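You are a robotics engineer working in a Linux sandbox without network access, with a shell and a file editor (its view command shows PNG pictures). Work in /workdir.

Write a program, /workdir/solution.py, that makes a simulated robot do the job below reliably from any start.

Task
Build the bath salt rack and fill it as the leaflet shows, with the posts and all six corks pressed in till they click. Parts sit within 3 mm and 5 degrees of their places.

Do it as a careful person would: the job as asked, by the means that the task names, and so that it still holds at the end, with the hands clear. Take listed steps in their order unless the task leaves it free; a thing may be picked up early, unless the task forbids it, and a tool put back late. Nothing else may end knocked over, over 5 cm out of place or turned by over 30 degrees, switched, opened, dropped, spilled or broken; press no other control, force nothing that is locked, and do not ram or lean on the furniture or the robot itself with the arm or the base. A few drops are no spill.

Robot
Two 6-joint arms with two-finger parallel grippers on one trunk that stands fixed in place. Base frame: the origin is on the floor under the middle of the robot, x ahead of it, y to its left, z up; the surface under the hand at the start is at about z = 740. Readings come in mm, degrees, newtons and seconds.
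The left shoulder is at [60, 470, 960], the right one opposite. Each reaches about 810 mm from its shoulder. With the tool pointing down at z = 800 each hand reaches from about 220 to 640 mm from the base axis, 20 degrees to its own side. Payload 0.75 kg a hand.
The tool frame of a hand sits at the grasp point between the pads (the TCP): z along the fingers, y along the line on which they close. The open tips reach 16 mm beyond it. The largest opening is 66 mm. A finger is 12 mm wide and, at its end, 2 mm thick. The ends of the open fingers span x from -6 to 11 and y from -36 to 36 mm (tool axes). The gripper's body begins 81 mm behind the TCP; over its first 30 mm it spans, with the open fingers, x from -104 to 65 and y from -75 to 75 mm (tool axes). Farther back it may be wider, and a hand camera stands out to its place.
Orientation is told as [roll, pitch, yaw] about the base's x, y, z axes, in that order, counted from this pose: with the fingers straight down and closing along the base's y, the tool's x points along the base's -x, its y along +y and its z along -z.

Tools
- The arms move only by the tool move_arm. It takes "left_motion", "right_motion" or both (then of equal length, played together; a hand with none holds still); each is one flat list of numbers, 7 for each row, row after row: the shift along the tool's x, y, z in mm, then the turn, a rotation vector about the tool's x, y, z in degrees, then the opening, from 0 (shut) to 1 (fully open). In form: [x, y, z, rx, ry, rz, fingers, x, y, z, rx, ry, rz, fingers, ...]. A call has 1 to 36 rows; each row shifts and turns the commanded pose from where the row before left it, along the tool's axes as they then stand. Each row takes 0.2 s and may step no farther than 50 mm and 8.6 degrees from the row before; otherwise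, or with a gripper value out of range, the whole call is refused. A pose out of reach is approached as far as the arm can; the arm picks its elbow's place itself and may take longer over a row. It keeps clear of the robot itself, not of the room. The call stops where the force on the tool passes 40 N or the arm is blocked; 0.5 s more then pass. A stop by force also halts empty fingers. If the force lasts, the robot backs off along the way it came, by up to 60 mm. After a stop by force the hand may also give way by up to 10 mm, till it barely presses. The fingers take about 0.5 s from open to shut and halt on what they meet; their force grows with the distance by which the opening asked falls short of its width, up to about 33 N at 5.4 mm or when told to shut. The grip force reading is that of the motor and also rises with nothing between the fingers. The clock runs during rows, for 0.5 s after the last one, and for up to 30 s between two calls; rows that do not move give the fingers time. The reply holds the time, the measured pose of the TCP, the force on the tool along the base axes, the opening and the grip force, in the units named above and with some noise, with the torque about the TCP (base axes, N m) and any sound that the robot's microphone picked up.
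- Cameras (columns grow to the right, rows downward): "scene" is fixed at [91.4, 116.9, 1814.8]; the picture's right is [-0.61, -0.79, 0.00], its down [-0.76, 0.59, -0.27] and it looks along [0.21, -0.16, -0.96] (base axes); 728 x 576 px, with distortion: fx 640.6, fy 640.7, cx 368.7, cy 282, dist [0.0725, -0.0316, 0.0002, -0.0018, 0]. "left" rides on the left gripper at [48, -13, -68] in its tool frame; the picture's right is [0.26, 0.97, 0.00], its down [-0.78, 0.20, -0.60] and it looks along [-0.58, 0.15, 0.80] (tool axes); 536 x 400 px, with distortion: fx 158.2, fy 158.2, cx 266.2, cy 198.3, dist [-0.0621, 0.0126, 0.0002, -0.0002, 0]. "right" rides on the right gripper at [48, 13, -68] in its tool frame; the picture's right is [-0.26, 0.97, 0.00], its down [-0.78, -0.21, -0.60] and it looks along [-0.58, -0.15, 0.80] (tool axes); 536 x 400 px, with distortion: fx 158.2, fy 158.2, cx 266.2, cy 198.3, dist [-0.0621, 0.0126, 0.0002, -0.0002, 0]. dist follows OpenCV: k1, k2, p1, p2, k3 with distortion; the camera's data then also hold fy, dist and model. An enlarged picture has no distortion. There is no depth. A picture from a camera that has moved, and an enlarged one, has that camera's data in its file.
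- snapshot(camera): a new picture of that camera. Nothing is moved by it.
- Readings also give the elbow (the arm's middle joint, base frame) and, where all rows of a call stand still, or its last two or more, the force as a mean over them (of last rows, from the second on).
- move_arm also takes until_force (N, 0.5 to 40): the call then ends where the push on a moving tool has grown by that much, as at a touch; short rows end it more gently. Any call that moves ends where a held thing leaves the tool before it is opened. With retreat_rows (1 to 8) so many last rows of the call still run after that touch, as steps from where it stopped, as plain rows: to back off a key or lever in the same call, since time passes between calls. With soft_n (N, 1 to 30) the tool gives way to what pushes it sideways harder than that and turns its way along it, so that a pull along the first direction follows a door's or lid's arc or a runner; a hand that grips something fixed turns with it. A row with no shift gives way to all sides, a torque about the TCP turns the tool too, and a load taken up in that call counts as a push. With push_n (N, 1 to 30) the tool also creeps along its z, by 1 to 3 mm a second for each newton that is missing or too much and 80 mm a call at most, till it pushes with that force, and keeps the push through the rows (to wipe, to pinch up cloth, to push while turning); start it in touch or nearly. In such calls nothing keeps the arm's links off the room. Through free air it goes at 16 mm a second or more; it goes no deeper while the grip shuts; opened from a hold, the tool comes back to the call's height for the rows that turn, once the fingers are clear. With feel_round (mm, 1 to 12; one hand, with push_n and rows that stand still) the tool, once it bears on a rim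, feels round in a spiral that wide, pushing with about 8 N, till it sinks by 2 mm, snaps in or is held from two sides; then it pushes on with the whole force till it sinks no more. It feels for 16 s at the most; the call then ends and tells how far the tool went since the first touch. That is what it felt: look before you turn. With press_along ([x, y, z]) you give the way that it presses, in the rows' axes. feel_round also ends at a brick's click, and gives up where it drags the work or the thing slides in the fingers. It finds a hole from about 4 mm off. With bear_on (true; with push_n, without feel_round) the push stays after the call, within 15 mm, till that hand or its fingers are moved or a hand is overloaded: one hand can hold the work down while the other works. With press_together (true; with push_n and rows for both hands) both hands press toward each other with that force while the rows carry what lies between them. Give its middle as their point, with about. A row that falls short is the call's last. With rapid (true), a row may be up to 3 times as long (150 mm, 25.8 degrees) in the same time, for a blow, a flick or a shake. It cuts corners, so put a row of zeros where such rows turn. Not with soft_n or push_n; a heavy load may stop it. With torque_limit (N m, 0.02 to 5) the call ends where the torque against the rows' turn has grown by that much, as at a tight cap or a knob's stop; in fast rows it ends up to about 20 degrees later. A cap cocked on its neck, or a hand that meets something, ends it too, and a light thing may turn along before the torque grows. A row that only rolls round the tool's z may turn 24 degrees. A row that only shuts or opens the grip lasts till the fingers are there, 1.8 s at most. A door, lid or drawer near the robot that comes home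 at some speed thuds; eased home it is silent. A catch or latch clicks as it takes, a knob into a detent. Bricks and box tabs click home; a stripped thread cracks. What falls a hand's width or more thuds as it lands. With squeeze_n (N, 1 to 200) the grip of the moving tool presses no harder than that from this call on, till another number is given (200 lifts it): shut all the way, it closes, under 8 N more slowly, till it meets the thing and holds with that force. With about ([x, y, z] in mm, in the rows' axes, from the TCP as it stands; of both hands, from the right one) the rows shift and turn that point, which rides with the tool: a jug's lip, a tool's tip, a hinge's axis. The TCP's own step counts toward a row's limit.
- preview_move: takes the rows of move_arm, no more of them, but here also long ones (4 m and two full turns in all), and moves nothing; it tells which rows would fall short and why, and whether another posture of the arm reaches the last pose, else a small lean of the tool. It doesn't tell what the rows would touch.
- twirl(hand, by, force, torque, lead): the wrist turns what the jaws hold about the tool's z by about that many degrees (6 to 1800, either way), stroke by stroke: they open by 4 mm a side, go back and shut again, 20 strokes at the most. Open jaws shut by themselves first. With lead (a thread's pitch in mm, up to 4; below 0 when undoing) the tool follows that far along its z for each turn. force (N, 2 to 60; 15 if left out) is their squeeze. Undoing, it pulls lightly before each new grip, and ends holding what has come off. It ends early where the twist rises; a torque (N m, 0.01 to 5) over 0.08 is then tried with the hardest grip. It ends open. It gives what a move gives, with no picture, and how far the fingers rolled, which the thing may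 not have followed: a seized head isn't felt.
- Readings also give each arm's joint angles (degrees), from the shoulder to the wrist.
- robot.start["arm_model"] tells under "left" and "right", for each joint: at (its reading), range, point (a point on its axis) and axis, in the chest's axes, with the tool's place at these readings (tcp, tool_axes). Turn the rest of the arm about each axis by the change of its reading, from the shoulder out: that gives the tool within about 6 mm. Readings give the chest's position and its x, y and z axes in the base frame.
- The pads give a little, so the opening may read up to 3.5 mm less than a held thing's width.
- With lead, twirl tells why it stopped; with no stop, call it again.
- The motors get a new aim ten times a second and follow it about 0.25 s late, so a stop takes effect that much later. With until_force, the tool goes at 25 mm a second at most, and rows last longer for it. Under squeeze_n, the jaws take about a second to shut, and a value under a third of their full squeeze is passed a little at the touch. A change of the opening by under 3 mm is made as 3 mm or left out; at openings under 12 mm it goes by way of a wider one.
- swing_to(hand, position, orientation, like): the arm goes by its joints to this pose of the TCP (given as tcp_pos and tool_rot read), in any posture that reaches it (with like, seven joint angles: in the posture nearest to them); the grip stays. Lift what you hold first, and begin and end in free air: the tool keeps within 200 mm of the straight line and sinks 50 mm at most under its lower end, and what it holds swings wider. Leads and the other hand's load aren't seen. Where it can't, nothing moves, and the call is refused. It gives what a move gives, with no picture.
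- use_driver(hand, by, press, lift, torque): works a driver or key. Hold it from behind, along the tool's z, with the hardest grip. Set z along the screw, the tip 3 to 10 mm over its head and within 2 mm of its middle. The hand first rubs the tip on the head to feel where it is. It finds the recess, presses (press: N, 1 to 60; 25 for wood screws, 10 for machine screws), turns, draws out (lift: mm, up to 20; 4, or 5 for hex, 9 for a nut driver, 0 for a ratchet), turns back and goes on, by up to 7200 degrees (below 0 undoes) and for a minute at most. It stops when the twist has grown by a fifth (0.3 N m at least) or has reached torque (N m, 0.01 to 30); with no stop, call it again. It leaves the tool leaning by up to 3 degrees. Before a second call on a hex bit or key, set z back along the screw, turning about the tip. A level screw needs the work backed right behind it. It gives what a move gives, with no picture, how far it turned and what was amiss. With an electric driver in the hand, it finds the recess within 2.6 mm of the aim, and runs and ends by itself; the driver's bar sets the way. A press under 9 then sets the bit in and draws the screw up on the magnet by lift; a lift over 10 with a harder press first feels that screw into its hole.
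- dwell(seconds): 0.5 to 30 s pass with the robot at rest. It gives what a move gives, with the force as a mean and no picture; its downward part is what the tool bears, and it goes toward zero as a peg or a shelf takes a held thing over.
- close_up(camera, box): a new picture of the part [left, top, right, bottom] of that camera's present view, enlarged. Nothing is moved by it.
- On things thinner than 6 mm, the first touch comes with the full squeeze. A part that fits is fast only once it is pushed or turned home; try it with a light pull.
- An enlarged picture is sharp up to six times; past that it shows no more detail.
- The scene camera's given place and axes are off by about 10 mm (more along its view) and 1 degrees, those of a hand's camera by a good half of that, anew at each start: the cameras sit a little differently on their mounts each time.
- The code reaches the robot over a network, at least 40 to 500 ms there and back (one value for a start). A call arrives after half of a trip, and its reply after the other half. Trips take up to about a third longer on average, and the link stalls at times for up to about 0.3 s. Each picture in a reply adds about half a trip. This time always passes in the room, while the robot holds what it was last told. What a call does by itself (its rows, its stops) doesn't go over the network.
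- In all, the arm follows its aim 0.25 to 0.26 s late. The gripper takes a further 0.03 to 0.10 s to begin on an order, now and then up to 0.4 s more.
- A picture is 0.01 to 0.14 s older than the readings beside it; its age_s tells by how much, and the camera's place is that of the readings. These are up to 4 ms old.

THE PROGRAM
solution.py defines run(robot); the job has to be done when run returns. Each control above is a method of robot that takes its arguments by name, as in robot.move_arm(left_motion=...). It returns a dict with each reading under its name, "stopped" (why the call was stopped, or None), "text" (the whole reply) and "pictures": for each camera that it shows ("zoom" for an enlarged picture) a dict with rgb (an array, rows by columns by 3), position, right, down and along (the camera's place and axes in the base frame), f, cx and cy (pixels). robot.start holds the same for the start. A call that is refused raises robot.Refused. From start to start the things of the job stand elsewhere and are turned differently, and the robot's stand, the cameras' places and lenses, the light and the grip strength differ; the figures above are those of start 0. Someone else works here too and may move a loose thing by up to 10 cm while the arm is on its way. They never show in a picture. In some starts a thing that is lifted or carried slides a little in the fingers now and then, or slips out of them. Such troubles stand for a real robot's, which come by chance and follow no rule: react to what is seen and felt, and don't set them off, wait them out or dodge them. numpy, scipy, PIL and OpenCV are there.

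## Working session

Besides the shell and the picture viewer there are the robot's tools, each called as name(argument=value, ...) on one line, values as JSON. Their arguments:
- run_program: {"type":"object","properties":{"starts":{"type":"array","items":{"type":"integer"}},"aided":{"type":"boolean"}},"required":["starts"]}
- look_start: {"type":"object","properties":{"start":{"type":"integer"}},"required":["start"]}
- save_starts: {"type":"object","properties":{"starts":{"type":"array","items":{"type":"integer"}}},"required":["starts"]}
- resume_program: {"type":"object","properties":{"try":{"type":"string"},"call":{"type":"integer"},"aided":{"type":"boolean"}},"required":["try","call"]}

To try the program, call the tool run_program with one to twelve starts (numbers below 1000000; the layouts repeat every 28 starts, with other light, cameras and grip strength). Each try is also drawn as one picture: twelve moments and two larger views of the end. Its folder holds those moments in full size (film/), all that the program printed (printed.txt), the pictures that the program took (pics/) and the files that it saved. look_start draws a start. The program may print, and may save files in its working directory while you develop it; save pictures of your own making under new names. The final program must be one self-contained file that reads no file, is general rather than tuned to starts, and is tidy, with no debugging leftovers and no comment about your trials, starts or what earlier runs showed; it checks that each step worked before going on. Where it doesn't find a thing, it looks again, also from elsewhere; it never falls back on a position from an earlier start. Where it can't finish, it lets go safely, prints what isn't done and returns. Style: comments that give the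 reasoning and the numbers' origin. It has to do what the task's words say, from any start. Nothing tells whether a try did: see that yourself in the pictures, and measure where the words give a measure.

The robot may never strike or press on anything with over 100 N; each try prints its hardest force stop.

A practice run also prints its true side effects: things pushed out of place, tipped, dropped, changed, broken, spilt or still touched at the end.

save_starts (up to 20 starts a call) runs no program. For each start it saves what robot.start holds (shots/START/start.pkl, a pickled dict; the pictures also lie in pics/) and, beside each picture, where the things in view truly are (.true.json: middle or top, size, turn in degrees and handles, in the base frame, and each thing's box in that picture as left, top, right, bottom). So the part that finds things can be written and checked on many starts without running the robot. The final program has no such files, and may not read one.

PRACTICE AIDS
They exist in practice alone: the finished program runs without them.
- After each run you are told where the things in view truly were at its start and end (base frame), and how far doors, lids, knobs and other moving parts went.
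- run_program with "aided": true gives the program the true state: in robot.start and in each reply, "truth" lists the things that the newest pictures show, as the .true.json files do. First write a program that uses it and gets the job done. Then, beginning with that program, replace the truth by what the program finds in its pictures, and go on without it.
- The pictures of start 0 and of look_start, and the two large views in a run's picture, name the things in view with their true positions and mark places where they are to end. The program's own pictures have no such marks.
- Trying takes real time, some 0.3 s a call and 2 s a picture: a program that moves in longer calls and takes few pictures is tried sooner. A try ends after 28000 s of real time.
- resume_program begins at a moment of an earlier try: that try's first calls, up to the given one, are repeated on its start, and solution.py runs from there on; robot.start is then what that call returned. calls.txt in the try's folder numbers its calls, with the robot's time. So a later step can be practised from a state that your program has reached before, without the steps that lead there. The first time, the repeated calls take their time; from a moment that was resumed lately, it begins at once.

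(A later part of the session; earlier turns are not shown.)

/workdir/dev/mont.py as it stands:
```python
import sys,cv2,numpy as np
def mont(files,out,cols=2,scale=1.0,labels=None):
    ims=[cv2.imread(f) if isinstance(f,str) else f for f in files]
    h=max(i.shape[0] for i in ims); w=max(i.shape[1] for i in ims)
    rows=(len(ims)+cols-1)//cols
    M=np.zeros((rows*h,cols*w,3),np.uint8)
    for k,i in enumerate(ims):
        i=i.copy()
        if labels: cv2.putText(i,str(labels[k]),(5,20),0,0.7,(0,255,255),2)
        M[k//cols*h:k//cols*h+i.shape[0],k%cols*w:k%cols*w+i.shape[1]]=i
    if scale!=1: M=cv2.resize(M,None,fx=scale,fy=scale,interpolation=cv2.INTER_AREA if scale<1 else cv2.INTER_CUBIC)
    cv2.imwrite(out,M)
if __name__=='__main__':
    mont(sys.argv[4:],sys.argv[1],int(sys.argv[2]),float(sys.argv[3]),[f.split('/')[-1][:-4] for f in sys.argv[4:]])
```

run_program(starts=[104,105,107,108,109,110,111,120,121,125,130,131])

```text
start 104: the program ran to its end; ended at 1104 s after 521 calls; force stops 0; side effects: none; picture: runs/036_start104/film.png
truly, at the start (base frame, mm): salt rack foot middle [520.0, -19.0, 750.0], turned -63.0 degrees; rack rail middle [587.0, -305.0, 764.0], turned -90.0 degrees; salt tube middle [547.0, 282.0, 802.0], turned -90.0 degrees; salt tube middle [456.0, 203.0, 802.0], turned -90.0 degrees; salt tube middle [457.0, 363.0, 802.0], turned -90.0 degrees; salt tube middle [546.0, 202.0, 802.0], turned -90.0 degrees; salt tube middle [457.0, 283.0, 802.0], turned -90.0 degrees; salt tube middle [547.0, 362.0, 802.0], turned -90.0 degrees; rack post middle [450.0, -395.0, 792.0], turned -90.0 degrees; rack post middle [510.0, -395.0, 792.0], turned -90.0 degrees; tube cork middle [450.0, -205.0, 762.0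], turned -90.0 degrees; tube cork middle [398.0, -312.0, 752.0], turned -34.0 degrees; tube cork middle [408.0, -377.0, 752.0], turned 31.0 degrees; tube cork middle [510.0, -205.0, 762.0], turned -90.0 degrees; tube cork middle [510.0, -265.0, 762.0], turned -90.0 degrees; tube cork middle [510.0, -325.0, 762.0], turned -90.0 degrees
truly, at the end (base frame, mm): salt rack foot middle [428.0, -31.0, 750.0], turned -92.0 degrees; rack rail middle [427.0, -32.0, 820.0], turned -92.0 degrees; salt tube middle [430.0, 58.0, 807.0], turned -173.0 degrees; salt tube middle [430.0, 23.0, 807.0], turned -176.0 degrees; salt tube middle [428.0, -13.0, 807.0], turned 174.0 degrees; salt tube middle [428.0, -49.0, 807.0], turned -167.0 degrees; salt tube middle [426.0, -85.0, 807.0], turned -72.0 degrees; salt tube middle [425.0, -121.0, 808.0], turned -69.0 degrees; rack post middle [432.0, 89.0, 791.0], turned -111.0 degrees; rack post middle [423.0, -151.0, 791.0], turned -91.0 degrees; tube cork middle [428.0, -13.0, 864.0], turned 173.0 degrees; tube cork middle [430.0, 58.0, 864.0], turned -143.0 degrees; tube cork middle [425.0, -121.0, 864.0], turned -56.0 degrees; tube cork middle [430.0, 23.0, 864.0], turned -26.0 degrees; tube cork middle [428.0, -49.0, 864.0], turned -51.0 degrees; tube cork middle [426.0, -85.0, 864.0], turned -129.0 degrees
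The rack is built and filled.

start 105: the program ran to its end; ended at 1171 s after 529 calls; force stops 0; side effects: none; picture: runs/036_start105/film.png
truly, at the start (base frame, mm): salt rack foot middle [536.0, -59.0, 750.0], turned -102.0 degrees; rack rail middle [587.0, -355.0, 764.0], turned -90.0 degrees; salt tube middle [559.0, 242.0, 802.0], turned -88.0 degrees; salt tube middle [472.0, 159.0, 802.0], turned -88.0 degrees; salt tube middle [467.0, 319.0, 802.0], turned -88.0 degrees; salt tube middle [562.0, 162.0, 802.0], turned -88.0 degrees; salt tube middle [469.0, 239.0, 802.0], turned -88.0 degrees; salt tube middle [557.0, 322.0, 802.0], turned -88.0 degrees; rack post middle [450.0, -445.0, 792.0], turned -90.0 degrees; rack post middle [510.0, -445.0, 792.0], turned -90.0 degrees; tube cork middle [450.0, -255.0, 762.0], turned -90.0 degrees; tube cork middle [450.0, -315.0, 762.0], turned -90.0 degrees; tube cork middle [395.0, -370.0, 753.0], turned -114.0 degrees; tube cork middle [419.0, -199.0, 752.0], turned -146.0 degrees; tube cork middle [554.0, -330.0, 760.0], turned -109.0 degrees; tube cork middle [510.0, -375.0, 762.0], turned -90.0 degrees
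truly, at the end (base frame, mm): salt rack foot middle [429.0, -47.0, 750.0], turned -92.0 degrees; rack rail middle [428.0, -47.0, 820.0], turned 88.0 degrees; salt tube middle [431.0, 43.0, 807.0], turned -167.0 degrees; salt tube middle [430.0, 7.0, 807.0], turned -143.0 degrees; salt tube middle [428.0, -29.0, 807.0], turned 158.0 degrees; salt tube middle [427.0, -65.0, 807.0], turned -174.0 degrees; salt tube middle [428.0, -101.0, 807.0], turned 165.0 degrees; salt tube middle [426.0, -137.0, 807.0], turned 151.0 degrees; rack post middle [432.0, 73.0, 791.0], turned -98.0 degrees; rack post middle [425.0, -167.0, 791.0], turned -61.0 degrees; tube cork middle [428.0, -29.0, 864.0], turned -26.0 degrees; tube cork middle [427.0, -65.0, 864.0], turned -7.0 degrees; tube cork middle [430.0, 7.0, 864.0], turned 132.0 degrees; tube cork middle [426.0, -137.0, 864.0], turned -64.0 degrees; tube cork middle [431.0, 43.0, 864.0], turned -168.0 degrees; tube cork middle [428.0, -101.0, 864.0], turned -11.0 degrees
truly, parts that move: kitchen scale tare button slides from 0 (shut) to 2 (open) mm: -0 at the start, -0 to -0 on the way, -0 at the end
The rack is built and filled.

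start 107: the program ran to its end; ended at 1032 s after 501 calls; force stops 0; side effects: none; picture: runs/036_start107/film.png
truly, at the start (base frame, mm): salt rack foot middle [385.0, -111.0, 750.0], turned -90.0 degrees; rack rail middle [437.0, -405.0, 764.0], turned -90.0 degrees; salt tube middle [405.0, 172.0, 802.0], turned -90.0 degrees; salt tube middle [315.0, 92.0, 802.0], turned -90.0 degrees; salt tube middle [315.0, 252.0, 802.0], turned -90.0 degrees; salt tube middle [405.0, 92.0, 802.0], turned -90.0 degrees; salt tube middle [315.0, 172.0, 802.0], turned -90.0 degrees; salt tube middle [405.0, 252.0, 802.0], turned -90.0 degrees; rack post middle [300.0, -495.0, 792.0], turned -90.0 degrees; rack post middle [360.0, -495.0, 792.0], turned -90.0 degrees; tube cork middle [256.0, -389.0, 752.0], turned 148.0 degrees; tube cork middle [300.0, -365.0, 762.0], turned -90.0 degrees; tube cork middle [300.0, -425.0, 762.0], turned -90.0 degrees; tube cork middle [360.0, -305.0, 762.0], turned -90.0 degrees; tube cork middle [360.0, -365.0, 762.0], turned -90.0 degrees; tube cork middle [293.0, -256.0, 752.0], turned -75.0 degrees
truly, at the end (base frame, mm): salt rack foot middle [277.0, -107.0, 750.0], turned -91.0 degrees; rack rail middle [277.0, -107.0, 820.0], turned -91.0 degrees; salt tube middle [278.0, -17.0, 807.0], turned 163.0 degrees; salt tube middle [278.0, -53.0, 807.0], turned 162.0 degrees; salt tube middle [277.0, -89.0, 807.0], turned -170.0 degrees; salt tube middle [277.0, -124.0, 807.0], turned -166.0 degrees; salt tube middle [277.0, -160.0, 807.0], turned -45.0 degrees; salt tube middle [276.0, -196.0, 807.0], turned -46.0 degrees; rack post middle [278.0, 13.0, 791.0], turned -85.0 degrees; rack post middle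 [275.0, -227.0, 791.0], turned -165.0 degrees; tube cork middle [277.0, -124.0, 864.0], turned 95.0 degrees; tube cork middle [278.0, -53.0, 864.0], turned -146.0 degrees; tube cork middle [277.0, -160.0, 864.0], turned -126.0 degrees; tube cork middle [278.0, -17.0, 864.0], turned -92.0 degrees; tube cork middle [277.0, -89.0, 864.0], turned 6.0 degrees; tube cork middle [276.0, -196.0, 864.0], turned -152.0 degrees
The rack is built and filled.

start 108: the program ran to its end; ended at 1238 s after 622 calls; force stops 0; side effects: none; picture: runs/036_start108/film.png
truly, at the start (base frame, mm): salt rack foot middle [540.0, -60.0, 750.0], turned -90.0 degrees; rack rail middle [587.0, -355.0, 764.0], turned -90.0 degrees; salt tube middle [565.0, 218.0, 802.0], turned -90.0 degrees; salt tube middle [475.0, 138.0, 802.0], turned -90.0 degrees; salt tube middle [475.0, 298.0, 802.0], turned -90.0 degrees; salt tube middle [565.0, 138.0, 802.0], turned -90.0 degrees; salt tube middle [475.0, 218.0, 802.0], turned -90.0 degrees; salt tube middle [565.0, 298.0, 802.0], turned -90.0 degrees; rack post middle [450.0, -445.0, 792.0], turned -90.0 degrees; rack post middle [510.0, -445.0, 792.0], turned -90.0 degrees; tube cork middle [480.0, -253.0, 762.0], turned -120.0 degrees; tube cork middle [406.0, -315.0, 752.0], turned 88.0 degrees; tube cork middle [450.0, -375.0, 762.0], turned -90.0 degrees; tube cork middle [409.0, -197.0, 752.0], turned 146.0 degrees; tube cork middle [510.0, -315.0, 762.0], turned -90.0 degrees; tube cork middle [510.0, -375.0, 762.0], turned -90.0 degrees
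truly, at the end (base frame, mm): salt rack foot middle [419.0, -64.0, 750.0], turned -89.0 degrees; rack rail middle [418.0, -64.0, 820.0], turned -89.0 degrees; salt tube middle [417.0, 26.0, 807.0], turned 174.0 degrees; salt tube middle [418.0, -9.0, 807.0], turned -146.0 degrees; salt tube middle [419.0, -45.0, 807.0], turned -164.0 degrees; salt tube middle [418.0, -81.0, 807.0], turned -164.0 degrees; salt tube middle [420.0, -117.0, 807.0], turned 163.0 degrees; salt tube middle [419.0, -153.0, 808.0], turned 165.0 degrees; rack post middle [417.0, 56.0, 791.0], turned 18.0 degrees; rack post middle [420.0, -184.0, 791.0], turned -73.0 degrees; tube cork middle [417.0, 26.0, 864.0], turned 111.0 degrees; tube cork middle [418.0, -9.0, 864.0], turned 30.0 degrees; tube cork middle [418.0, -81.0, 864.0], turned 61.0 degrees; tube cork middle [419.0, -153.0, 864.0], turned 159.0 degrees; tube cork middle [419.0, -45.0, 864.0], turned -65.0 degrees; tube cork middle [420.0, -117.0, 865.0], turned -119.0 degrees
The rack is built and filled.

start 109: the program ran to its end; ended at 320 s after 151 calls; force stops 0; side effects: none; picture: runs/036_start109/film.png
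truly, at the start (base frame, mm): salt rack foot middle [544.0, -52.0, 750.0], turned -100.0 degrees; rack rail middle [587.0, -355.0, 764.0], turned -90.0 degrees; salt tube middle [553.0, 237.0, 802.0], turned -88.0 degrees; salt tube middle [467.0, 153.0, 802.0], turned -88.0 degrees; salt tube middle [460.0, 313.0, 802.0], turned -88.0 degrees; salt tube middle [557.0, 157.0, 802.0], turned -88.0 degrees; salt tube middle [463.0, 233.0, 802.0], turned -88.0 degrees; salt tube middle [550.0, 316.0, 802.0], turned -88.0 degrees; rack post middle [450.0, -445.0, 792.0], turned -90.0 degrees; rack post middle [510.0, -445.0, 792.0], turned -90.0 degrees; tube cork middle [450.0, -255.0, 762.0], turned -90.0 degrees; tube cork middle [410.0, -406.0, 752.0], turned 135.0 degrees; tube cork middle [510.0, -254.0, 762.0], turned -11.0 degrees; tube cork middle [423.0, -199.0, 752.0], turned -34.0 degrees; tube cork middle [404.0, -320.0, 752.0], turned -110.0 degrees; tube cork middle [510.0, -375.0, 762.0], turned -90.0 degrees
truly, at the end (base frame, mm): salt rack foot middle [419.0, -49.0, 750.0], turned -91.0 degrees; rack rail middle [587.0, -355.0, 764.0], turned -90.0 degrees; salt tube middle [553.0, 237.0, 802.0], turned -88.0 degrees; salt tube middle [467.0, 153.0, 802.0], turned -88.0 degrees; salt tube middle [460.0, 313.0, 802.0], turned -88.0 degrees; salt tube middle [557.0, 157.0, 802.0], turned -88.0 degrees; salt tube middle [463.0, 233.0, 802.0], turned -88.0 degrees; salt tube middle [550.0, 316.0, 802.0], turned -88.0 degrees; rack post middle [422.0, 71.0, 791.0], turned 10.0 degrees; rack post middle [418.0, -121.0, 767.0], turned 0.0 degrees; tube cork middle [450.0, -255.0, 762.0], turned -90.0 degrees; tube cork middle [410.0, -406.0, 752.0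], turned 135.0 degrees; tube cork middle [510.0, -255.0, 762.0], turned -11.0 degrees; tube cork middle [451.0, -554.0, 752.0], turned -19.0 degrees; tube cork middle [404.0, -320.0, 752.0], turned -110.0 degrees; tube cork middle [510.0, -375.0, 762.0], turned -90.0 degrees
Stopped: there is no way to take the right post.
Not done: right post, rail, red tube, cork of the red tube, orange tube, cork of the orange tube, yellow tube, cork of the yellow tube, green tube, cork of the green tube, blue tube, cork of the blue tube, purple tube, cork of the purple tube

start 110: the program ran to its end; ended at 1197 s after 558 calls; force stops 0; side effects: none; picture: runs/036_start110/film.png
truly, at the start (base frame, mm): salt rack foot middle [355.0, 49.0, 750.0], turned 127.0 degrees; rack rail middle [437.0, -255.0, 764.0], turned -90.0 degrees; salt tube middle [410.0, 348.0, 802.0], turned -92.0 degrees; salt tube middle [317.0, 271.0, 802.0], turned -92.0 degrees; salt tube middle [322.0, 431.0, 802.0], turned -92.0 degrees; salt tube middle [407.0, 268.0, 802.0], turned -92.0 degrees; salt tube middle [320.0, 351.0, 802.0], turned -92.0 degrees; salt tube middle [412.0, 428.0, 802.0], turned -92.0 degrees; rack post middle [300.0, -345.0, 792.0], turned -90.0 degrees; rack post middle [360.0, -345.0, 792.0], turned -90.0 degrees; tube cork middle [278.0, -113.0, 752.0], turned -167.0 degrees; tube cork middle [300.0, -215.0, 762.0], turned -90.0 degrees; tube cork middle [259.0, -334.0, 752.0], turned 176.0 degrees; tube cork middle [257.0, -164.0, 752.0], turned 106.0 degrees; tube cork middle [389.0, -193.0, 761.0], turned 82.0 degrees; tube cork middle [360.0, -275.0, 762.0], turned -90.0 degrees
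truly, at the end (base frame, mm): salt rack foot middle [280.0, 20.0, 750.0], turned 90.0 degrees; rack rail middle [280.0, 19.0, 820.0], turned -90.0 degrees; salt tube middle [280.0, -70.0, 808.0], turned 139.0 degrees; salt tube middle [280.0, -34.0, 807.0], turned 137.0 degrees; salt tube middle [280.0, 1.0, 807.0], turned 105.0 degrees; salt tube middle [280.0, 37.0, 807.0], turned 143.0 degrees; salt tube middle [280.0, 74.0, 807.0], turned 125.0 degrees; salt tube middle [280.0, 110.0, 807.0], turned 98.0 degrees; rack post middle [280.0, 140.0, 791.0], turned -120.0 degrees; rack post middle [280.0, -100.0, 791.0], turned -167.0 degrees; tube cork middle [280.0, -70.0, 864.0], turned 52.0 degrees; tube cork middle [280.0, 37.0, 864.0], turned -161.0 degrees; tube cork middle [280.0, -34.0, 864.0], turned 78.0 degrees; tube cork middle [280.0, 110.0, 864.0], turned 3.0 degrees; tube cork middle [280.0, 74.0, 864.0], turned -176.0 degrees; tube cork middle [280.0, 1.0, 864.0], turned 34.0 degrees
The rack is built and filled.

start 111: the program ran to its end; ended at 1396 s after 577 calls; force stops 0; side effects: none; picture: runs/036_start111/film.png
truly, at the start (base frame, mm): salt rack foot middle [475.0, -22.0, 750.0], turned -86.0 degrees; rack rail middle [537.0, -305.0, 764.0], turned -90.0 degrees; salt tube middle [501.0, 270.0, 802.0], turned -93.0 degrees; salt tube middle [407.0, 195.0, 802.0], turned -93.0 degrees; salt tube middle [416.0, 355.0, 802.0], turned -93.0 degrees; salt tube middle [497.0, 190.0, 802.0], turned -93.0 degrees; salt tube middle [411.0, 275.0, 802.0], turned -93.0 degrees; salt tube middle [506.0, 350.0, 802.0], turned -93.0 degrees; rack post middle [400.0, -395.0, 792.0], turned -90.0 degrees; rack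 post middle [460.0, -395.0, 792.0], turned -90.0 degrees; tube cork middle [342.0, -223.0, 753.0], turned 93.0 degrees; tube cork middle [400.0, -265.0, 762.0], turned -90.0 degrees; tube cork middle [354.0, -279.0, 752.0], turned -48.0 degrees; tube cork middle [383.0, -159.0, 752.0], turned -178.0 degrees; tube cork middle [358.0, -346.0, 752.0], turned -74.0 degrees; tube cork middle [460.0, -325.0, 762.0], turned -90.0 degrees
truly, at the end (base frame, mm): salt rack foot middle [378.0, -17.0, 750.0], turned -90.0 degrees; rack rail middle [378.0, -17.0, 820.0], turned -90.0 degrees; salt tube middle [378.0, 73.0, 807.0], turned -179.0 degrees; salt tube middle [378.0, 37.0, 807.0], turned -165.0 degrees; salt tube middle [378.0, 1.0, 807.0], turned 157.0 degrees; salt tube middle [378.0, -34.0, 807.0], turned -165.0 degrees; salt tube middle [378.0, -70.0, 807.0], turned -75.0 degrees; salt tube middle [377.0, -106.0, 808.0], turned -64.0 degrees; rack post middle [378.0, 103.0, 791.0], turned 15.0 degrees; rack post middle [378.0, -137.0, 791.0], turned -74.0 degrees; tube cork middle [377.0, -107.0, 864.0], turned 90.0 degrees; tube cork middle [378.0, 73.0, 864.0], turned 145.0 degrees; tube cork middle [378.0, 37.0, 864.0], turned 70.0 degrees; tube cork middle [378.0, -70.0, 864.0], turned -76.0 degrees; tube cork middle [378.0, -34.0, 864.0], turned -131.0 degrees; tube cork middle [378.0, 1.0, 864.0], turned 161.0 degrees
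The rack is built and filled.

start 120: the program ran to its end; ended at 420 s after 184 calls; force stops 0; side effects: none; picture: runs/036_start120/film.png
truly, at the start (base frame, mm): salt rack foot middle [549.0, -40.0, 750.0], turned -88.0 degrees; rack rail middle [587.0, -355.0, 764.0], turned -90.0 degrees; salt tube middle [558.0, 246.0, 802.0], turned -89.0 degrees; salt tube middle [470.0, 164.0, 802.0], turned -89.0 degrees; salt tube middle [466.0, 324.0, 802.0], turned -89.0 degrees; salt tube middle [560.0, 166.0, 802.0], turned -89.0 degrees; salt tube middle [468.0, 244.0, 802.0], turned -89.0 degrees; salt tube middle [556.0, 326.0, 802.0], turned -89.0 degrees; rack post middle [450.0, -445.0, 792.0], turned -90.0 degrees; rack post middle [510.0, -445.0, 792.0], turned -90.0 degrees; tube cork middle [409.0, -284.0, 752.0], turned -55.0 degrees; tube cork middle [407.0, -438.0, 752.0], turned -108.0 degrees; tube cork middle [414.0, -191.0, 752.0], turned -112.0 degrees; tube cork middle [510.0, -255.0, 762.0], turned -90.0 degrees; tube cork middle [636.0, -330.0, 752.0], turned 175.0 degrees; tube cork middle [554.0, -406.0, 760.0], turned 90.0 degrees
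truly, at the end (base frame, mm): salt rack foot middle [428.0, -42.0, 750.0], turned -91.0 degrees; rack rail middle [587.0, -355.0, 764.0], turned -90.0 degrees; salt tube middle [558.0, 246.0, 802.0], turned -89.0 degrees; salt tube middle [470.0, 164.0, 802.0], turned -89.0 degrees; salt tube middle [466.0, 324.0, 802.0], turned -89.0 degrees; salt tube middle [560.0, 166.0, 802.0], turned -89.0 degrees; salt tube middle [468.0, 244.0, 802.0], turned -89.0 degrees; salt tube middle [556.0, 326.0, 802.0], turned -89.0 degrees; rack post middle [431.0, 78.0, 791.0], turned -96.0 degrees; rack post middle [395.0, -190.0, 748.0], turned -75.0 degrees; tube cork middle [409.0, -284.0, 752.0], turned -55.0 degrees; tube cork middle [407.0, -438.0, 752.0], turned -108.0 degrees; tube cork middle [449.0, -554.0, 752.0], turned -103.0 degrees; tube cork middle [510.0, -255.0, 762.0], turned -90.0 degrees; tube cork middle [636.0, -330.0, 752.0], turned 175.0 degrees; tube cork middle [553.0, -406.0, 761.0], turned 90.0 degrees
Stopped: there is no way to take the right post.
Not done: right post, rail, red tube, cork of the red tube, orange tube, cork of the orange tube, yellow tube, cork of the yellow tube, green tube, cork of the green tube, blue tube, cork of the blue tube, purple tube, cork of the purple tube

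start 121: the program ran to its end; ended at 996 s after 497 calls; force stops 0; side effects: none; picture: runs/036_start121/film.png
truly, at the start (base frame, mm): salt rack foot middle [468.0, 80.0, 750.0], turned -83.0 degrees; rack rail middle [522.0, -204.0, 764.0], turned -89.0 degrees; salt tube middle [503.0, 395.0, 802.0], turned -89.0 degrees; salt tube middle [415.0, 313.0, 802.0], turned -89.0 degrees; salt tube middle [412.0, 473.0, 802.0], turned -89.0 degrees; salt tube middle [505.0, 315.0, 802.0], turned -89.0 degrees; salt tube middle [413.0, 393.0, 802.0], turned -89.0 degrees; salt tube middle [502.0, 475.0, 802.0], turned -89.0 degrees; rack post middle [387.0, -297.0, 792.0], turned -89.0 degrees; rack post middle [447.0, -296.0, 792.0], turned -89.0 degrees; tube cork middle [371.0, -61.0, 752.0], turned -54.0 degrees; tube cork middle [385.0, -167.0, 762.0], turned -89.0 degrees; tube cork middle [386.0, -227.0, 762.0], turned -89.0 degrees; tube cork middle [412.0, -120.0, 761.0], turned -75.0 degrees; tube cork middle [445.0, -166.0, 762.0], turned -89.0 degrees; tube cork middle [446.0, -226.0, 762.0], turned -89.0 degrees
truly, at the end (base frame, mm): salt rack foot middle [375.0, 72.0, 750.0], turned -90.0 degrees; rack rail middle [375.0, 71.0, 820.0], turned -90.0 degrees; salt tube middle [374.0, 126.0, 807.0], turned 159.0 degrees; salt tube middle [375.0, 89.0, 807.0], turned 148.0 degrees; salt tube middle [376.0, 53.0, 808.0], turned 165.0 degrees; salt tube middle [375.0, 17.0, 807.0], turned 150.0 degrees; salt tube middle [376.0, -17.0, 808.0], turned 136.0 degrees; rack post middle [375.0, -48.0, 791.0], turned -72.0 degrees; tube cork middle [376.0, -18.0, 864.0], turned 90.0 degrees; tube cork middle [375.0,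 89.0, 864.0], turned -151.0 degrees; tube cork middle [375.0, 17.0, 864.0], turned -165.0 degrees; tube cork middle [374.0, 161.0, 864.0], turned -8.0 degrees; tube cork middle [374.0, 126.0, 864.0], turned -160.0 degrees; tube cork middle [376.0, 53.0, 864.0], turned -146.0 degrees; salt tube board middle [458.0, 394.0, 757.0], turned -89.0 degrees
truly, parts that move: kitchen scale tare button slides from 0 (shut) to 2 (open) mm: -0 at the start, -0 to -0 on the way, -0 at the end
The rack is built and filled.

start 125: the program ran to its end; ended at 1224 s after 585 calls; force stops 0; side effects: none; picture: runs/036_start125/film.png
truly, at the start (base frame, mm): salt rack foot middle [379.0, -47.0, 750.0], turned -71.0 degrees; rack rail middle [437.0, -355.0, 764.0], turned -90.0 degrees; salt tube middle [415.0, 235.0, 802.0], turned -90.0 degrees; salt tube middle [325.0, 155.0, 802.0], turned -90.0 degrees; salt tube middle [325.0, 315.0, 802.0], turned -90.0 degrees; salt tube middle [415.0, 155.0, 802.0], turned -90.0 degrees; salt tube middle [325.0, 235.0, 802.0], turned -90.0 degrees; salt tube middle [415.0, 315.0, 802.0], turned -90.0 degrees; rack post middle [300.0, -445.0, 792.0], turned -90.0 degrees; rack post middle [360.0, -445.0, 792.0], turned -90.0 degrees; tube cork middle [257.0, -348.0, 752.0], turned 175.0 degrees; tube cork middle [260.0, -246.0, 752.0], turned -92.0 degrees; tube cork middle [246.0, -435.0, 753.0], turned 150.0 degrees; tube cork middle [368.0, -175.0, 752.0], turned 44.0 degrees; tube cork middle [360.0, -315.0, 762.0], turned -90.0 degrees; tube cork middle [360.0, -375.0, 762.0], turned -90.0 degrees
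truly, at the end (base frame, mm): salt rack foot middle [283.0, -55.0, 750.0], turned -92.0 degrees; rack rail middle [282.0, -55.0, 820.0], turned -92.0 degrees; salt tube middle [286.0, 36.0, 807.0], turned 163.0 degrees; salt tube middle [285.0, 0.0, 807.0], turned 164.0 degrees; salt tube middle [283.0, -36.0, 808.0], turned 163.0 degrees; salt tube middle [283.0, -72.0, 807.0], turned 163.0 degrees; salt tube middle [281.0, -108.0, 807.0], turned -166.0 degrees; salt tube middle [280.0, -144.0, 808.0], turned -81.0 degrees; rack post middle [287.0, 65.0, 791.0], turned -92.0 degrees; rack post middle [278.0, -175.0, 791.0], turned -46.0 degrees; tube cork middle [283.0, -36.0, 864.0], turned 81.0 degrees; tube cork middle [286.0, 36.0, 864.0], turned 62.0 degrees; tube cork middle [281.0, -108.0, 864.0], turned -65.0 degrees; tube cork middle [280.0, -144.0, 864.0], turned 21.0 degrees; tube cork middle [285.0, 0.0, 864.0], turned -11.0 degrees; tube cork middle [283.0, -72.0, 864.0], turned -122.0 degrees
The rack is built and filled.

start 130: the program ran to its end; ended at 1125 s after 495 calls; force stops 0; side effects: none; picture: runs/036_start130/film.png
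truly, at the start (base frame, mm): salt rack foot middle [503.0, 37.0, 750.0], turned -91.0 degrees; rack rail middle [537.0, -255.0, 764.0], turned -90.0 degrees; salt tube middle [503.0, 325.0, 802.0], turned -92.0 degrees; salt tube middle [410.0, 248.0, 802.0], turned -92.0 degrees; salt tube middle [417.0, 408.0, 802.0], turned -92.0 degrees; salt tube middle [500.0, 245.0, 802.0], turned -92.0 degrees; salt tube middle [413.0, 328.0, 802.0], turned -92.0 degrees; salt tube middle [507.0, 405.0, 802.0], turned -92.0 degrees; rack post middle [400.0, -345.0, 792.0], turned -90.0 degrees; rack post middle [460.0, -345.0, 792.0], turned -90.0 degrees; tube cork middle [400.0, -155.0, 762.0], turned -90.0 degrees; tube cork middle [360.0, -110.0, 752.0], turned 34.0 degrees; tube cork middle [344.0, -244.0, 753.0], turned -108.0 degrees; tube cork middle [460.0, -155.0, 762.0], turned -90.0 degrees; tube cork middle [417.0, -110.0, 752.0], turned -55.0 degrees; tube cork middle [460.0, -275.0, 762.0], turned -90.0 degrees
truly, at the end (base frame, mm): salt rack foot middle [367.0, 21.0, 750.0], turned -90.0 degrees; rack rail middle [367.0, 21.0, 820.0], turned -90.0 degrees; salt tube middle [367.0, 111.0, 807.0], turned 164.0 degrees; salt tube middle [368.0, 76.0, 807.0], turned 165.0 degrees; salt tube middle [367.0, 39.0, 807.0], turned 163.0 degrees; salt tube middle [367.0, 3.0, 807.0], turned -168.0 degrees; salt tube middle [367.0, -32.0, 807.0], turned 152.0 degrees; salt tube middle [367.0, -68.0, 807.0], turned 165.0 degrees; rack post middle [367.0, 141.0, 791.0], turned 43.0 degrees; rack post middle [367.0, -99.0, 791.0], turned -74.0 degrees; tube cork middle [367.0, 39.0, 864.0], turned -141.0 degrees; tube cork middle [367.0, -68.0, 864.0], turned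 153.0 degrees; tube cork middle [367.0, 111.0, 864.0], turned 65.0 degrees; tube cork middle [368.0, 76.0, 864.0], turned -119.0 degrees; tube cork middle [367.0, -32.0, 864.0], turned -152.0 degrees; tube cork middle [367.0, 3.0, 864.0], turned 10.0 degrees
The rack is built and filled.

start 131: the program ran to its end; ended at 1172 s after 583 calls; force stops 0; side effects: none; picture: runs/036_start131/film.png
truly, at the start (base frame, mm): salt rack foot middle [471.0, -65.0, 750.0], turned -92.0 degrees; rack rail middle [487.0, -355.0, 764.0], turned -90.0 degrees; salt tube middle [447.0, 223.0, 802.0], turned -88.0 degrees; salt tube middle [359.0, 140.0, 802.0], turned -88.0 degrees; salt tube middle [355.0, 300.0, 802.0], turned -88.0 degrees; salt tube middle [449.0, 143.0, 802.0], turned -88.0 degrees; salt tube middle [357.0, 220.0, 802.0], turned -88.0 degrees; salt tube middle [445.0, 303.0, 802.0], turned -88.0 degrees; rack post middle [350.0, -445.0, 792.0], turned -90.0 degrees; rack post middle [410.0, -445.0, 792.0], turned -90.0 degrees; tube cork middle [292.0, -251.0, 753.0], turned -93.0 degrees; tube cork middle [308.0, -373.0, 752.0], turned -68.0 degrees; tube cork middle [315.0, -187.0, 752.0], turned 111.0 degrees; tube cork middle [410.0, -255.0, 762.0], turned -90.0 degrees; tube cork middle [410.0, -315.0, 762.0], turned -90.0 degrees; tube cork middle [310.0, -423.0, 752.0], turned 172.0 degrees
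truly, at the end (base frame, mm): salt rack foot middle [328.0, -60.0, 750.0], turned -90.0 degrees; rack rail middle [328.0, -60.0, 820.0], turned -90.0 degrees; salt tube middle [328.0, 30.0, 807.0], turned -179.0 degrees; salt tube middle [328.0, -6.0, 807.0], turned -175.0 degrees; salt tube middle [328.0, -41.0, 807.0], turned 157.0 degrees; salt tube middle [327.0, -77.0, 807.0], turned -164.0 degrees; salt tube middle [328.0, -113.0, 808.0], turned -56.0 degrees; salt tube middle [327.0, -149.0, 807.0], turned -75.0 degrees; rack post middle [329.0, 60.0, 791.0], turned -90.0 degrees; rack post middle [328.0, -180.0, 791.0], turned -58.0 degrees; tube cork middle [327.0, -149.0, 864.0], turned -52.0 degrees; tube cork middle [328.0, -41.0, 864.0], turned -160.0 degrees; tube cork middle [328.0, -113.0, 864.0], turned 132.0 degrees; tube cork middle [328.0, 30.0, 864.0], turned -15.0 degrees; tube cork middle [328.0, -6.0, 864.0], turned 34.0 degrees; tube cork middle [327.0, -77.0, 864.0], turned 146.0 degrees
The rack is built and filled.
```

```bash
cd /workdir; for s in 109 120; do n=$(grep -m1 "CHECKPOINT right post" runs/036_start$s/log.txt | tr -d '[]' | cut -d' ' -f1); echo == $s; ./L 036_start$s $n 200 130 | grep -v "settle\|rival\|locate\|travel\|CHECK" | head -42; done
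```

```text
== 109
[110] DONE left post
[110] plan post right 0.0 20.0 20.0 74.48 [ -6.3  30.1 101.1  28.5  46.7 -97.6]
[112]   refine post 0.85 101 [ 0.1  0.1 -0.1 -0.2 -0.4 -0. ] [0.1 0.2 0.3 0.3 0.2 1. ]
[121]   refine post 0.83 99 [ 0.1  0.5 -0.2 -0.2  0.3 -0. ] [0.1 0.2 0.2 0.3 0.2 1. ]
[121]   off by [-1.1 -0.4  0.8]
[122]   width 14.3
[126]   refine post 0.68 138 [ 0.3  0.1 -1.9  0.2 -1.   0. ] [0.1 0.4 0.3 0.4 0.2 0.5]
[126]   at [ 6.8  1.1 32.4] [-0.5 -0.6 57.3] grip [-0.2 -1.  48.4]
[128]   refine post 0.56 72 [ 0.4 -0.1 -0.3  0.1  0.2 -0. ] [0.1 0.5 0.3 0.4 0.1 0.5]
[128]   refine post 0.52 71 [ 1.  -0.3 -5.3 -0.5 -2.2 -0. ] [0.1 0.6 0.7 0.6 0.2 0.5]
[128]   at [ 2.1  0.7 15.5] [-0.9 -1.8 57.3] grip [-0.7 -1.8 53.7]
[131]   enter post 14 0 0 peck -0.8 0.89 -4.34
[132]   enter post 14 0 0 right -3.29 0.23 -6.0
[133]   sunk [1.8 0.9 4.9] [-0.3 -0.9 -0.7]
[134]   press 4 [ 0.8 -0.4  4.7] [2.  1.4 4.5] 14.3
[135]   press 7 [ 0.8 -2.3  4.4] [ 0.9  1.3 10.7] 14.3
[136]   press 10 [ 0.6 -3.3  4.1] [ 1.   1.2 13.3] 14.3
[137]   press 13 [ 0.4 -5.7  3.6] [-0.6 -0.1 17.4] 14.3
[138]   press 16 [ 0.5 -7.2  2.7] [-2.1 -2.6 21.1] 14.3
[139]   press 19 [ 0.3 -8.2 -1.6] [-2.1 -2.5 20.8] 14.3
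[140]   press 22 [  0.2  -8.1 -10.5] [ 1.  -2.3 20.4] 14.3
[144]   refine post 0.29 96 [-0.8  0.   8.5  0.1 -2.2 -0. ] [0.3 0.5 1.1 0.7 0.3 0. ]
[144] TROUBLE the post is not where it was
[148] spot foot 0.71 [416. -56.] -2.0
[150] TROUBLE there is no way to take the right post
[150] TROUBLE there is no way to take the right post
[150] TROUBLE there is no way to take the right post
[150] TROUBLE there is no way to take the right post
[150] TROUBLE there is no way to take the right post
== 120
[114] DONE left post
[114] plan post right 0.0 20.0 20.0 75.08 [ -4.4  30.7  99.9  23.6  48.7 -99.5]
[116]   refine post 0.88 99 [ 0.1  0.1 -0.  -0.1 -0.1  0. ] [0.1 0.2 0.3 0.3 0.2 1. ]
[122]   refine post 0.87 99 [ 0.1  0.1 -0.1 -0.1  0.1  0. ] [0.1 0.2 0.2 0.3 0.2 1. ]
[122]   off by [-1.7 -0.3 -0.1]
[123]   width 14.3
[127]   refine post 0.68 110 [ 0.7  0.1  0.9 -0.2 -0.9  0. ] [0.2 0.5 0.5 0.4 0.2 0.5]
[127]   at [ 3.8  4.1 36.5] [-1.2 -0.7 57.3] grip [-0.3 -1.3 44.8]
[130]   refine post 0.58 59 [ 0.1 -0.1 -0.2  0.2  0.7 -0. ] [0.2 0.5 0.5 0.5 0.3 0.5]
[130]   refine post 0.58 60 [ 0.2 -0.1 -0.3  0.2  0.7 -0. ] [0.2 0.5 0.5 0.5 0.3 0.5]
[130]   at [ 2.  -0.9 21.4] [-0.1  0.6 57.3] grip [-0.4 -1.5 45. ]
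[132]   enter post 14 0 0 peck 2.35 -0.1 -0.33
[133]   enter post 14 0 0 rock -1.38 0.27 -1.22
[135]   enter post 14 0 1 peck 0.77 0.4 -0.22
[136]   enter post 14 0 1 rock -0.34 0.45 -0.86
[140]   enter post 14 0 2 peck 1.9 -1.04 0.05
[141]   enter post 14 0 2 rock -0.64 -1.61 -0.55
[143]   refine post 0.58 62 [ 0.7 -0.1 -2.6 -0.4 -1.3 -0. ] [0.3 0.6 0.6 0.8 0.4 0.5]
[143]   refine post 0.58 62 [ 0.7 -0.1 -2.6 -0.4 -1.3 -0. ] [0.3 0.6 0.6 0.8 0.4 0.5]
[143]   at [ 2.5  2.9 17.2] [-0.7 -1.2 57.3] grip [-0.7 -2.1 47.7]
[145]   enter post 14 1 0 peck 0.25 0.05 -1.87
[146]   enter post 14 1 0 rock -2.61 -1.29 -2.02
[147]   enter post 14 1 0 right -3.37 -0.54 -3.4
[149]   enter post 14 1 1 peck 2.89 -0.09 -2.13
[150]   enter post 14 1 1 rock 1.8 -0.08 -1.7
[152]   enter post 14 1 2 peck -0.12 -0.88 -2.06
[153]   enter post 14 1 2 rock -2.93 -0.36 -2.16
[154]   enter post 14 1 2 right -3.08 -0.35 -3.49
[156]   refine post 0.66 61 [ 0.2 -0.1  0.1  0.2  0.6 -0. ] [0.2 0.5 0.6 0.8 0.4 0.5]
[156]   at [ 1.8 -0.4 18.6] [ 0.1  0.7 57.3] grip [-0.8 -2.3 47.6]
[159]   enter post 14 2 0 peck 0.75 2.44 -1.93
[160]   enter post 14 2 0 rock -2.13 1.07 -1.74
[162]   enter post 14 2 1 peck 0.95 -3.69 -2.65
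[163]   enter post 14 2 1 rock -1.16 -7.35 -2.82
[164]   enter post 14 2 1 right -2.0 -4.77 -3.91
[165]   sunk [ 2.6 -1.7  7.1] [-5.7 -4.7  2.4]
[166]   press 4 [ 1.4 -0.8  6.9] [0.8 2.3 3.3] 14.3
[167]   press 7 [ 1.1 -1.3  6.9] [1.4 0.8 9.6] 14.3
[168]   press 10 [ 1.  -1.8  6.9] [ 3.4  2.4 12.8] 14.3
[169]   press 13 [ 0.9 -3.1  6.6] [ 3.2  2.  16.4] 14.3
[170]   press 16 [ 0.2 -4.2  6.3] [ 3.3  1.3 18. ] 14.3
[171]   press 19 [-0.3 -6.7  4.3] [ 0.3 -1.6 22.3] 14.3
```

```bash
cd /workdir && grep "TROUBLE\|DROPPED\|PROUD cork\|PROUD post\|ROBOT" runs/036*/log.txt | grep -v "heard: *snap\|heard: *click" | sed 's/runs.036_start//; s/.log.txt//' | cut -c1-140 | head -40; cat > dev/ent4.py <<'E'
import sys,re,glob,numpy as np,collections
D=collections.defaultdict(list)
for f in sorted(sum([glob.glob(f'runs/{a}*/log.txt') for a in sys.argv[1:]],[])):
    cur=None
    for l in open(f):
        m=re.match(r'\[(\d+)\]   enter (\w+) (\d+) (\d) (\d) (\w+) (\S+) (\S+) (\S+)',l)
        if m:
            if m[6]=='peck' and m[4]=='0' and m[5]=='0': cur=[];D[m[2]].append(cur)
            cur.append((m[6],int(m[3])))
for k,v in D.items():
    print(k,len(v),'pecks needed',sorted(collections.Counter(sum(t=='peck' for t,_ in c) for c in v).items()),'first with rock',sum(sum(t=='peck' for t,_ in c)==1 and any(t=='rock' for t,_ in c) for c in v),'leans',collections.Counter(c[0][1] for c in v))
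E
python3 dev/ent4.py 036
```

```text
104:[402] PROUD cork 2.28 False [ 1.6 -1.  57.3]
107:[487] PROUD cork 1.19 False [ 0.   3.9 57.2]
108:[421] PROUD cork 2.06 False [ 1.4 -0.5 57.3]
108:[497] PROUD cork 2.42 False [ 1.3 -0.1 57.3]
108:[571] PROUD cork 0.26 False [ 1.8  1.2 57.3]
108:[579] TROUBLE the cork is not where it was
108:[587] TROUBLE the cork is not where it was
109:[144] TROUBLE the post is not where it was
109:[150] TROUBLE there is no way to take the right post
109:[150] TROUBLE there is no way to take the right post
109:[150] TROUBLE there is no way to take the right post
109:[150] TROUBLE there is no way to take the right post
109:[150] TROUBLE there is no way to take the right post
111:[281] TROUBLE the left hand rests on something
120:[70] TROUBLE the foot is not where it was
120:[177] TROUBLE the post is not where it was
120:[183] TROUBLE there is no way to take the right post
120:[183] TROUBLE there is no way to take the right post
120:[183] TROUBLE there is no way to take the right post
120:[183] TROUBLE there is no way to take the right post
120:[183] TROUBLE there is no way to take the right post
125:[341] TROUBLE the cork is not where it was
125:[456] TROUBLE the foot is not where it was
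130:[414] PROUD cork 1.81 False [ 0.7  2.1 57.3]
130:[482] PROUD cork 2.02 False [-0.1 -0.7 57.3]
131:[427] PROUD cork 2.88 False [ 2.1  0.8 57.3]
131:[475] PROUD cork 2.72 False [-0.6 -1.  57.3]
131:[521] PROUD cork 1.97 False [ 0.9  1.1 57.3]
post 24 pecks needed [(1, 20), (2, 1), (3, 1), (6, 1), (8, 1)] first with rock 11 leans Counter({14: 15, 11: 6, 8: 3})
rail 10 pecks needed [(1, 8), (2, 2)] first with rock 0 leans Counter({0: 10})
tube 120 pecks needed [(1, 114), (2, 5), (3, 1)] first with rock 0 leans Counter({0: 120})
cork 60 pecks needed [(1, 58), (2, 2)] first with rock 13 leans Counter({14: 56, 11: 3, 8: 1})
```

```bash
cd /workdir && python3 dev/mont.py /tmp/m.png 2 0.75 $(ls runs/036_start109/v/0126_*post.jpg | tail -1) $(ls runs/036_start109/v/0128_*post.jpg | tail -1) $(ls runs/036_start120/v/0130_*post.jpg | tail -1) $(ls runs/036_start120/v/0143_*post.jpg | tail -1); grep -h -A1 "enter post.*right" runs/036*/log.txt | grep sunk | cut -c1-40 | tr '\n' ';'
```

```text
[81]   sunk [ 1.5 -1.   2.2] [ 1.3  1.3 ;[112]   sunk [-0.4 -1.4  2.5] [-5.  -4. ;[107]   sunk [ 0.6 -1.   1.3] [-0.4  0. ;[133]   sunk [ 1.  -0.1  2. ] [ 4.4  2.4;[92]   sunk [0.6 0.3 2.2] [ 0.1  0.1 -1.;[119]   sunk [-0.4  0.1  2.4] [-1.1 -1.4;[101]   sunk [-0.6  0.   0.5] [4.7 6.4 2;[131]   sunk [-1.5 -0.1  3.2] [ 0.6 -1.5;[104]   sunk [-0.   2.1  0.4] [ 5.2  7.3;[133]   sunk [1.8 0.9 4.9] [-0.3 -0.9 -0;[104]   sunk [0.5 1.4 3.4] [2.4 3.4 1.7];[160]   sunk [-1.8 -1.   2.4] [-0.6 -2.4;[117]   sunk [-0.7 -0.2  1.4] [ 5.8 11. ;[146]   sunk [-0.2 -1.   3.4] [-2.  -2.3;[108]   sunk [ 3.3 -0.2  1.5] [6.7 9.3 0;[165]   sunk [ 2.6 -1.7  7.1] [-5.7 -4.7;[96]   sunk [0.3 1.  1.6] [ 4.2  7.9 -1.;[122]   sunk [2.7 0.4 3.3] [ 3.2  3.5 -1;[97]   sunk [ 1.9 -0.9  2.9] [ 0.1  0.1 ;[124]   sunk [-0.9  0.5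  1.5] [2.4 0.9 0;[113]   sunk [ 0.2 -0.1  1.1] [-1.4 -3.8;[138]   sunk [0.9 0.  3.1] [2.5 2.1 0. ];[116]   sunk [ 1.  -1.8  1.3] [-0.3 -0.9;[145]   sunk [-0.5  0.   3.3] [ 0.6 -1.3;
```

View /tmp/m.png

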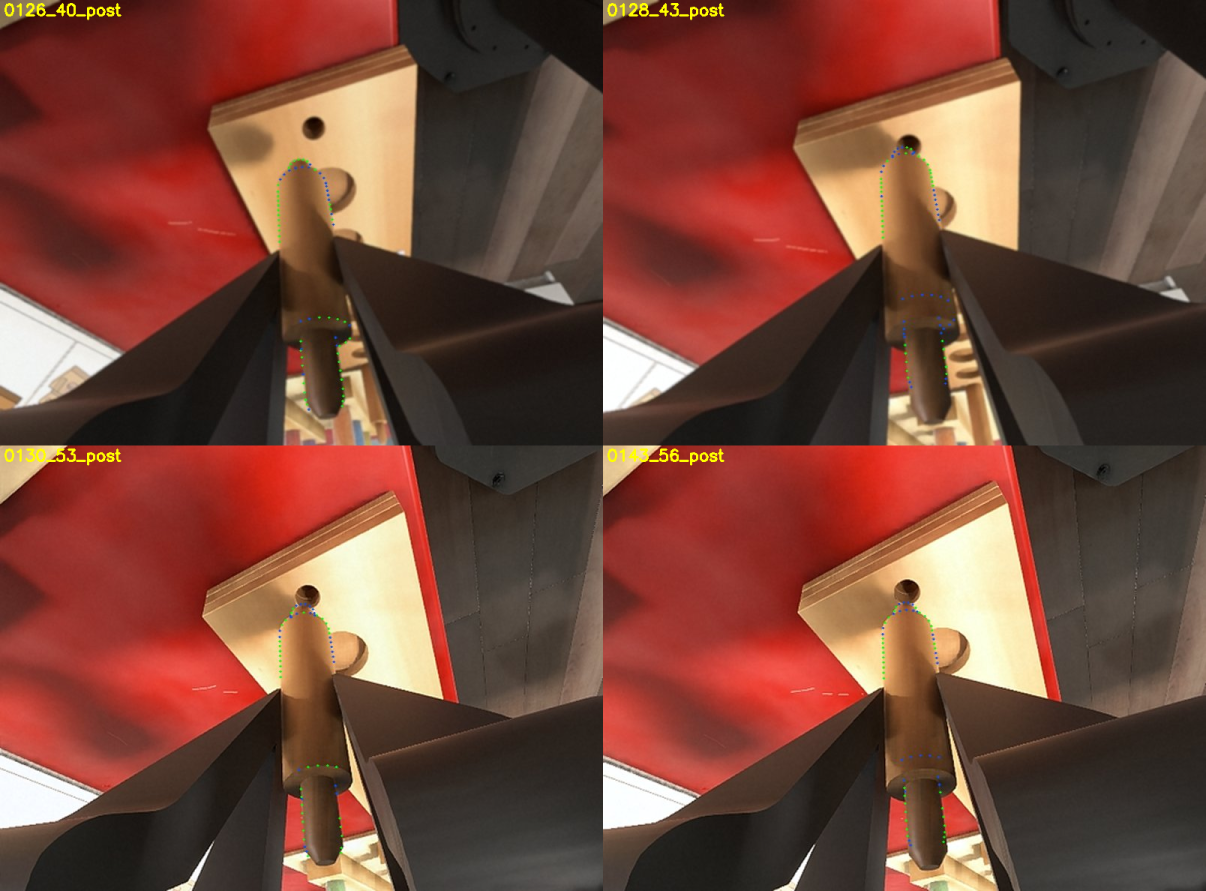

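```bash
cd /workdir && cat > dev/pr.py <<'E'
import sys,re,glob
for f in sorted(sum([glob.glob(f'runs/{a}*/log.txt') for a in sys.argv[1:]],[])):
    o=[];kind=None;seq=[];gz=0
    def flush():
        global seq
        if seq: o.append(f'{kind[0]}{gz:.0f}:{seq[-1][0]}N/{seq[-1][1]:.0f}'+('' if snap else '!'))
        seq=[]
    snap=False
    for l in open(f):
        m=re.search(r'   at \[.*grip \[(.*)\]',l)
        if m: gz=float(m[1].split()[2])
        m=re.match(r'\[\d+\]   enter (\w+)',l)
        if m: kind=m[1]
        if 'snap' in l: snap=True
        m=re.match(r'\[\d+\]   press (\d+) \[(.*?)\]',l)
        if m: seq.append((int(m[1]),float(m[2].split()[2])))
        if 'DONE' in l or 'PROUD' in l or 'TROUBLE' in l:
            had=bool(seq);flush();snap=False
            if 'PROUD' in l and had: kind='top'
    print(f[14:17],*o)
E
python3 dev/pr.py 036; ./L 036_start108 556 572 120 | grep -v "settle\|rival\|locate\|travel\|CHECK"
```

```text
104 p44:10N/-0 p45:10N/-0 c21:16N/-0 c22:19N/-12! t22:13N/-1 c21:19N/-2 c23:19N/-6 c22:22N/-6 c22:13N/-0
105 p44:10N/-1 p45:13N/-0 c21:10N/-2 c23:10N/-0 c24:19N/-1 c23:19N/-2 c23:19N/-3 c23:16N/-0
107 p46:10N/-1 p46:10N/-1 c24:19N/-6 c24:22N/-7 c22:22N/-7 c23:16N/-3 c23:22N/-7 c24:19N/-10! t24:16N/-1
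108 p46:10N/-1 p46:10N/-1 c26:16N/-7! t26:16N/-2 c23:19N/-7 c24:19N/-6! t24:19N/-3 c24:19N/-7 c24:19N/-5! c24:16N/-5
109 p45:10N/-2 p54:22N/-10!
110 p44:10N/0 p44:10N/0 c22:19N/-3 c24:13N/-2 c22:19N/-1 c24:19N/-2 c23:16N/-1 c22:16N/-0
111 p45:10N/-0 p46:10N/-1 c22:16N/-6 c22:16N/-2 c22:22N/-6 c21:19N/-4 c21:19N/-3 c18:10N/-7
120 p46:10N/0 p48:25N/-12!
121 p45:10N/-0 p46:10N/-1 c24:13N/-1 c22:19N/-7 c23:13N/-2 c22:13N/-2 c22:19N/-3 c24:16N/-3
125 p46:10N/-0 p45:10N/-0 c23:16N/-3 c23:16N/-2 c22:19N/-2 c23:19N/-3 c22:7N/0 c21:7N/-0
130 p47:10N/-1 p45:10N/-0 c24:10N/-2 c23:13N/-1 c23:16N/-8 c22:19N/-5! t22:13N/-2 c23:19N/-7 c22:13N/-6! t22:16N/-3
131 p46:10N/0 p47:13N/-0 c24:19N/-7 c23:19N/-5 c24:19N/-6! t24:19N/-3 c24:19N/-9! t24:16N/-3 c22:19N/-7! t22:16N/-3 c20:7N/-1
[556]   refine cork 0.79 43 [ 0.4 -0.  -0.2  0.   1.   0. ] [0.1 0.2 0.4 0.6 0.5 0.5]
[556]   refine blue tube 0.53 50 [-0.  -0.  -0.  -0.1  0.1 -0. ] [0.3 0.3 0.2 0.2 0.2 0. ]
[556]   at [ 2.4 -0.1 20.2] [ 0.5 -0.5 57.3] grip [ 0.8 -0.1 23.5]
[559]   enter cork 14 0 0 peck -0.43 -0.41 -6.56
[560]   enter cork 14 0 0 right -2.61 -0.08 -11.57
[561]   sunk [1.4 0.9 1.2] [ 1.1  1.9 -0.6]
[562]   press 4 [-0.7 -0.5 -0.4] [1.8 0.7 2.4] 24.0
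[563]   press 7 [-1.  -0.5 -1.4] [ 2.8  1.5 12.1] 24.0
[564]   press 10 [-0.8 -0.8 -1.7] [-1.8 -1.8 14.1] 24.0
[565]   press 13 [-0.7 -0.8 -2. ] [-3.9 -4.9 17.5] 24.0
[566]   press 16 [-1.2 -1.1 -2.5] [-3.1 -2.7 19.7] 24.0
[567]   press 19 [-1.4 -1.3 -5.1] [-1.5 -1.6 21.1] 24.0
[571]   refine cork 0.71 64 [ 1.1 -0.1  0.3 -1.2  1.8 -0. ] [0.4 0.5 0.7 1.1 1.1 0. ]
[571] PROUD cork 0.26 False [ 1.8  1.2 57.3]
[571] DONE cork of the blue tube
[571] plan cork right 0.42 20.0 22.17 -88.84 [ -1.4  28.8 113.9 -34.   38.9 115. ]
```

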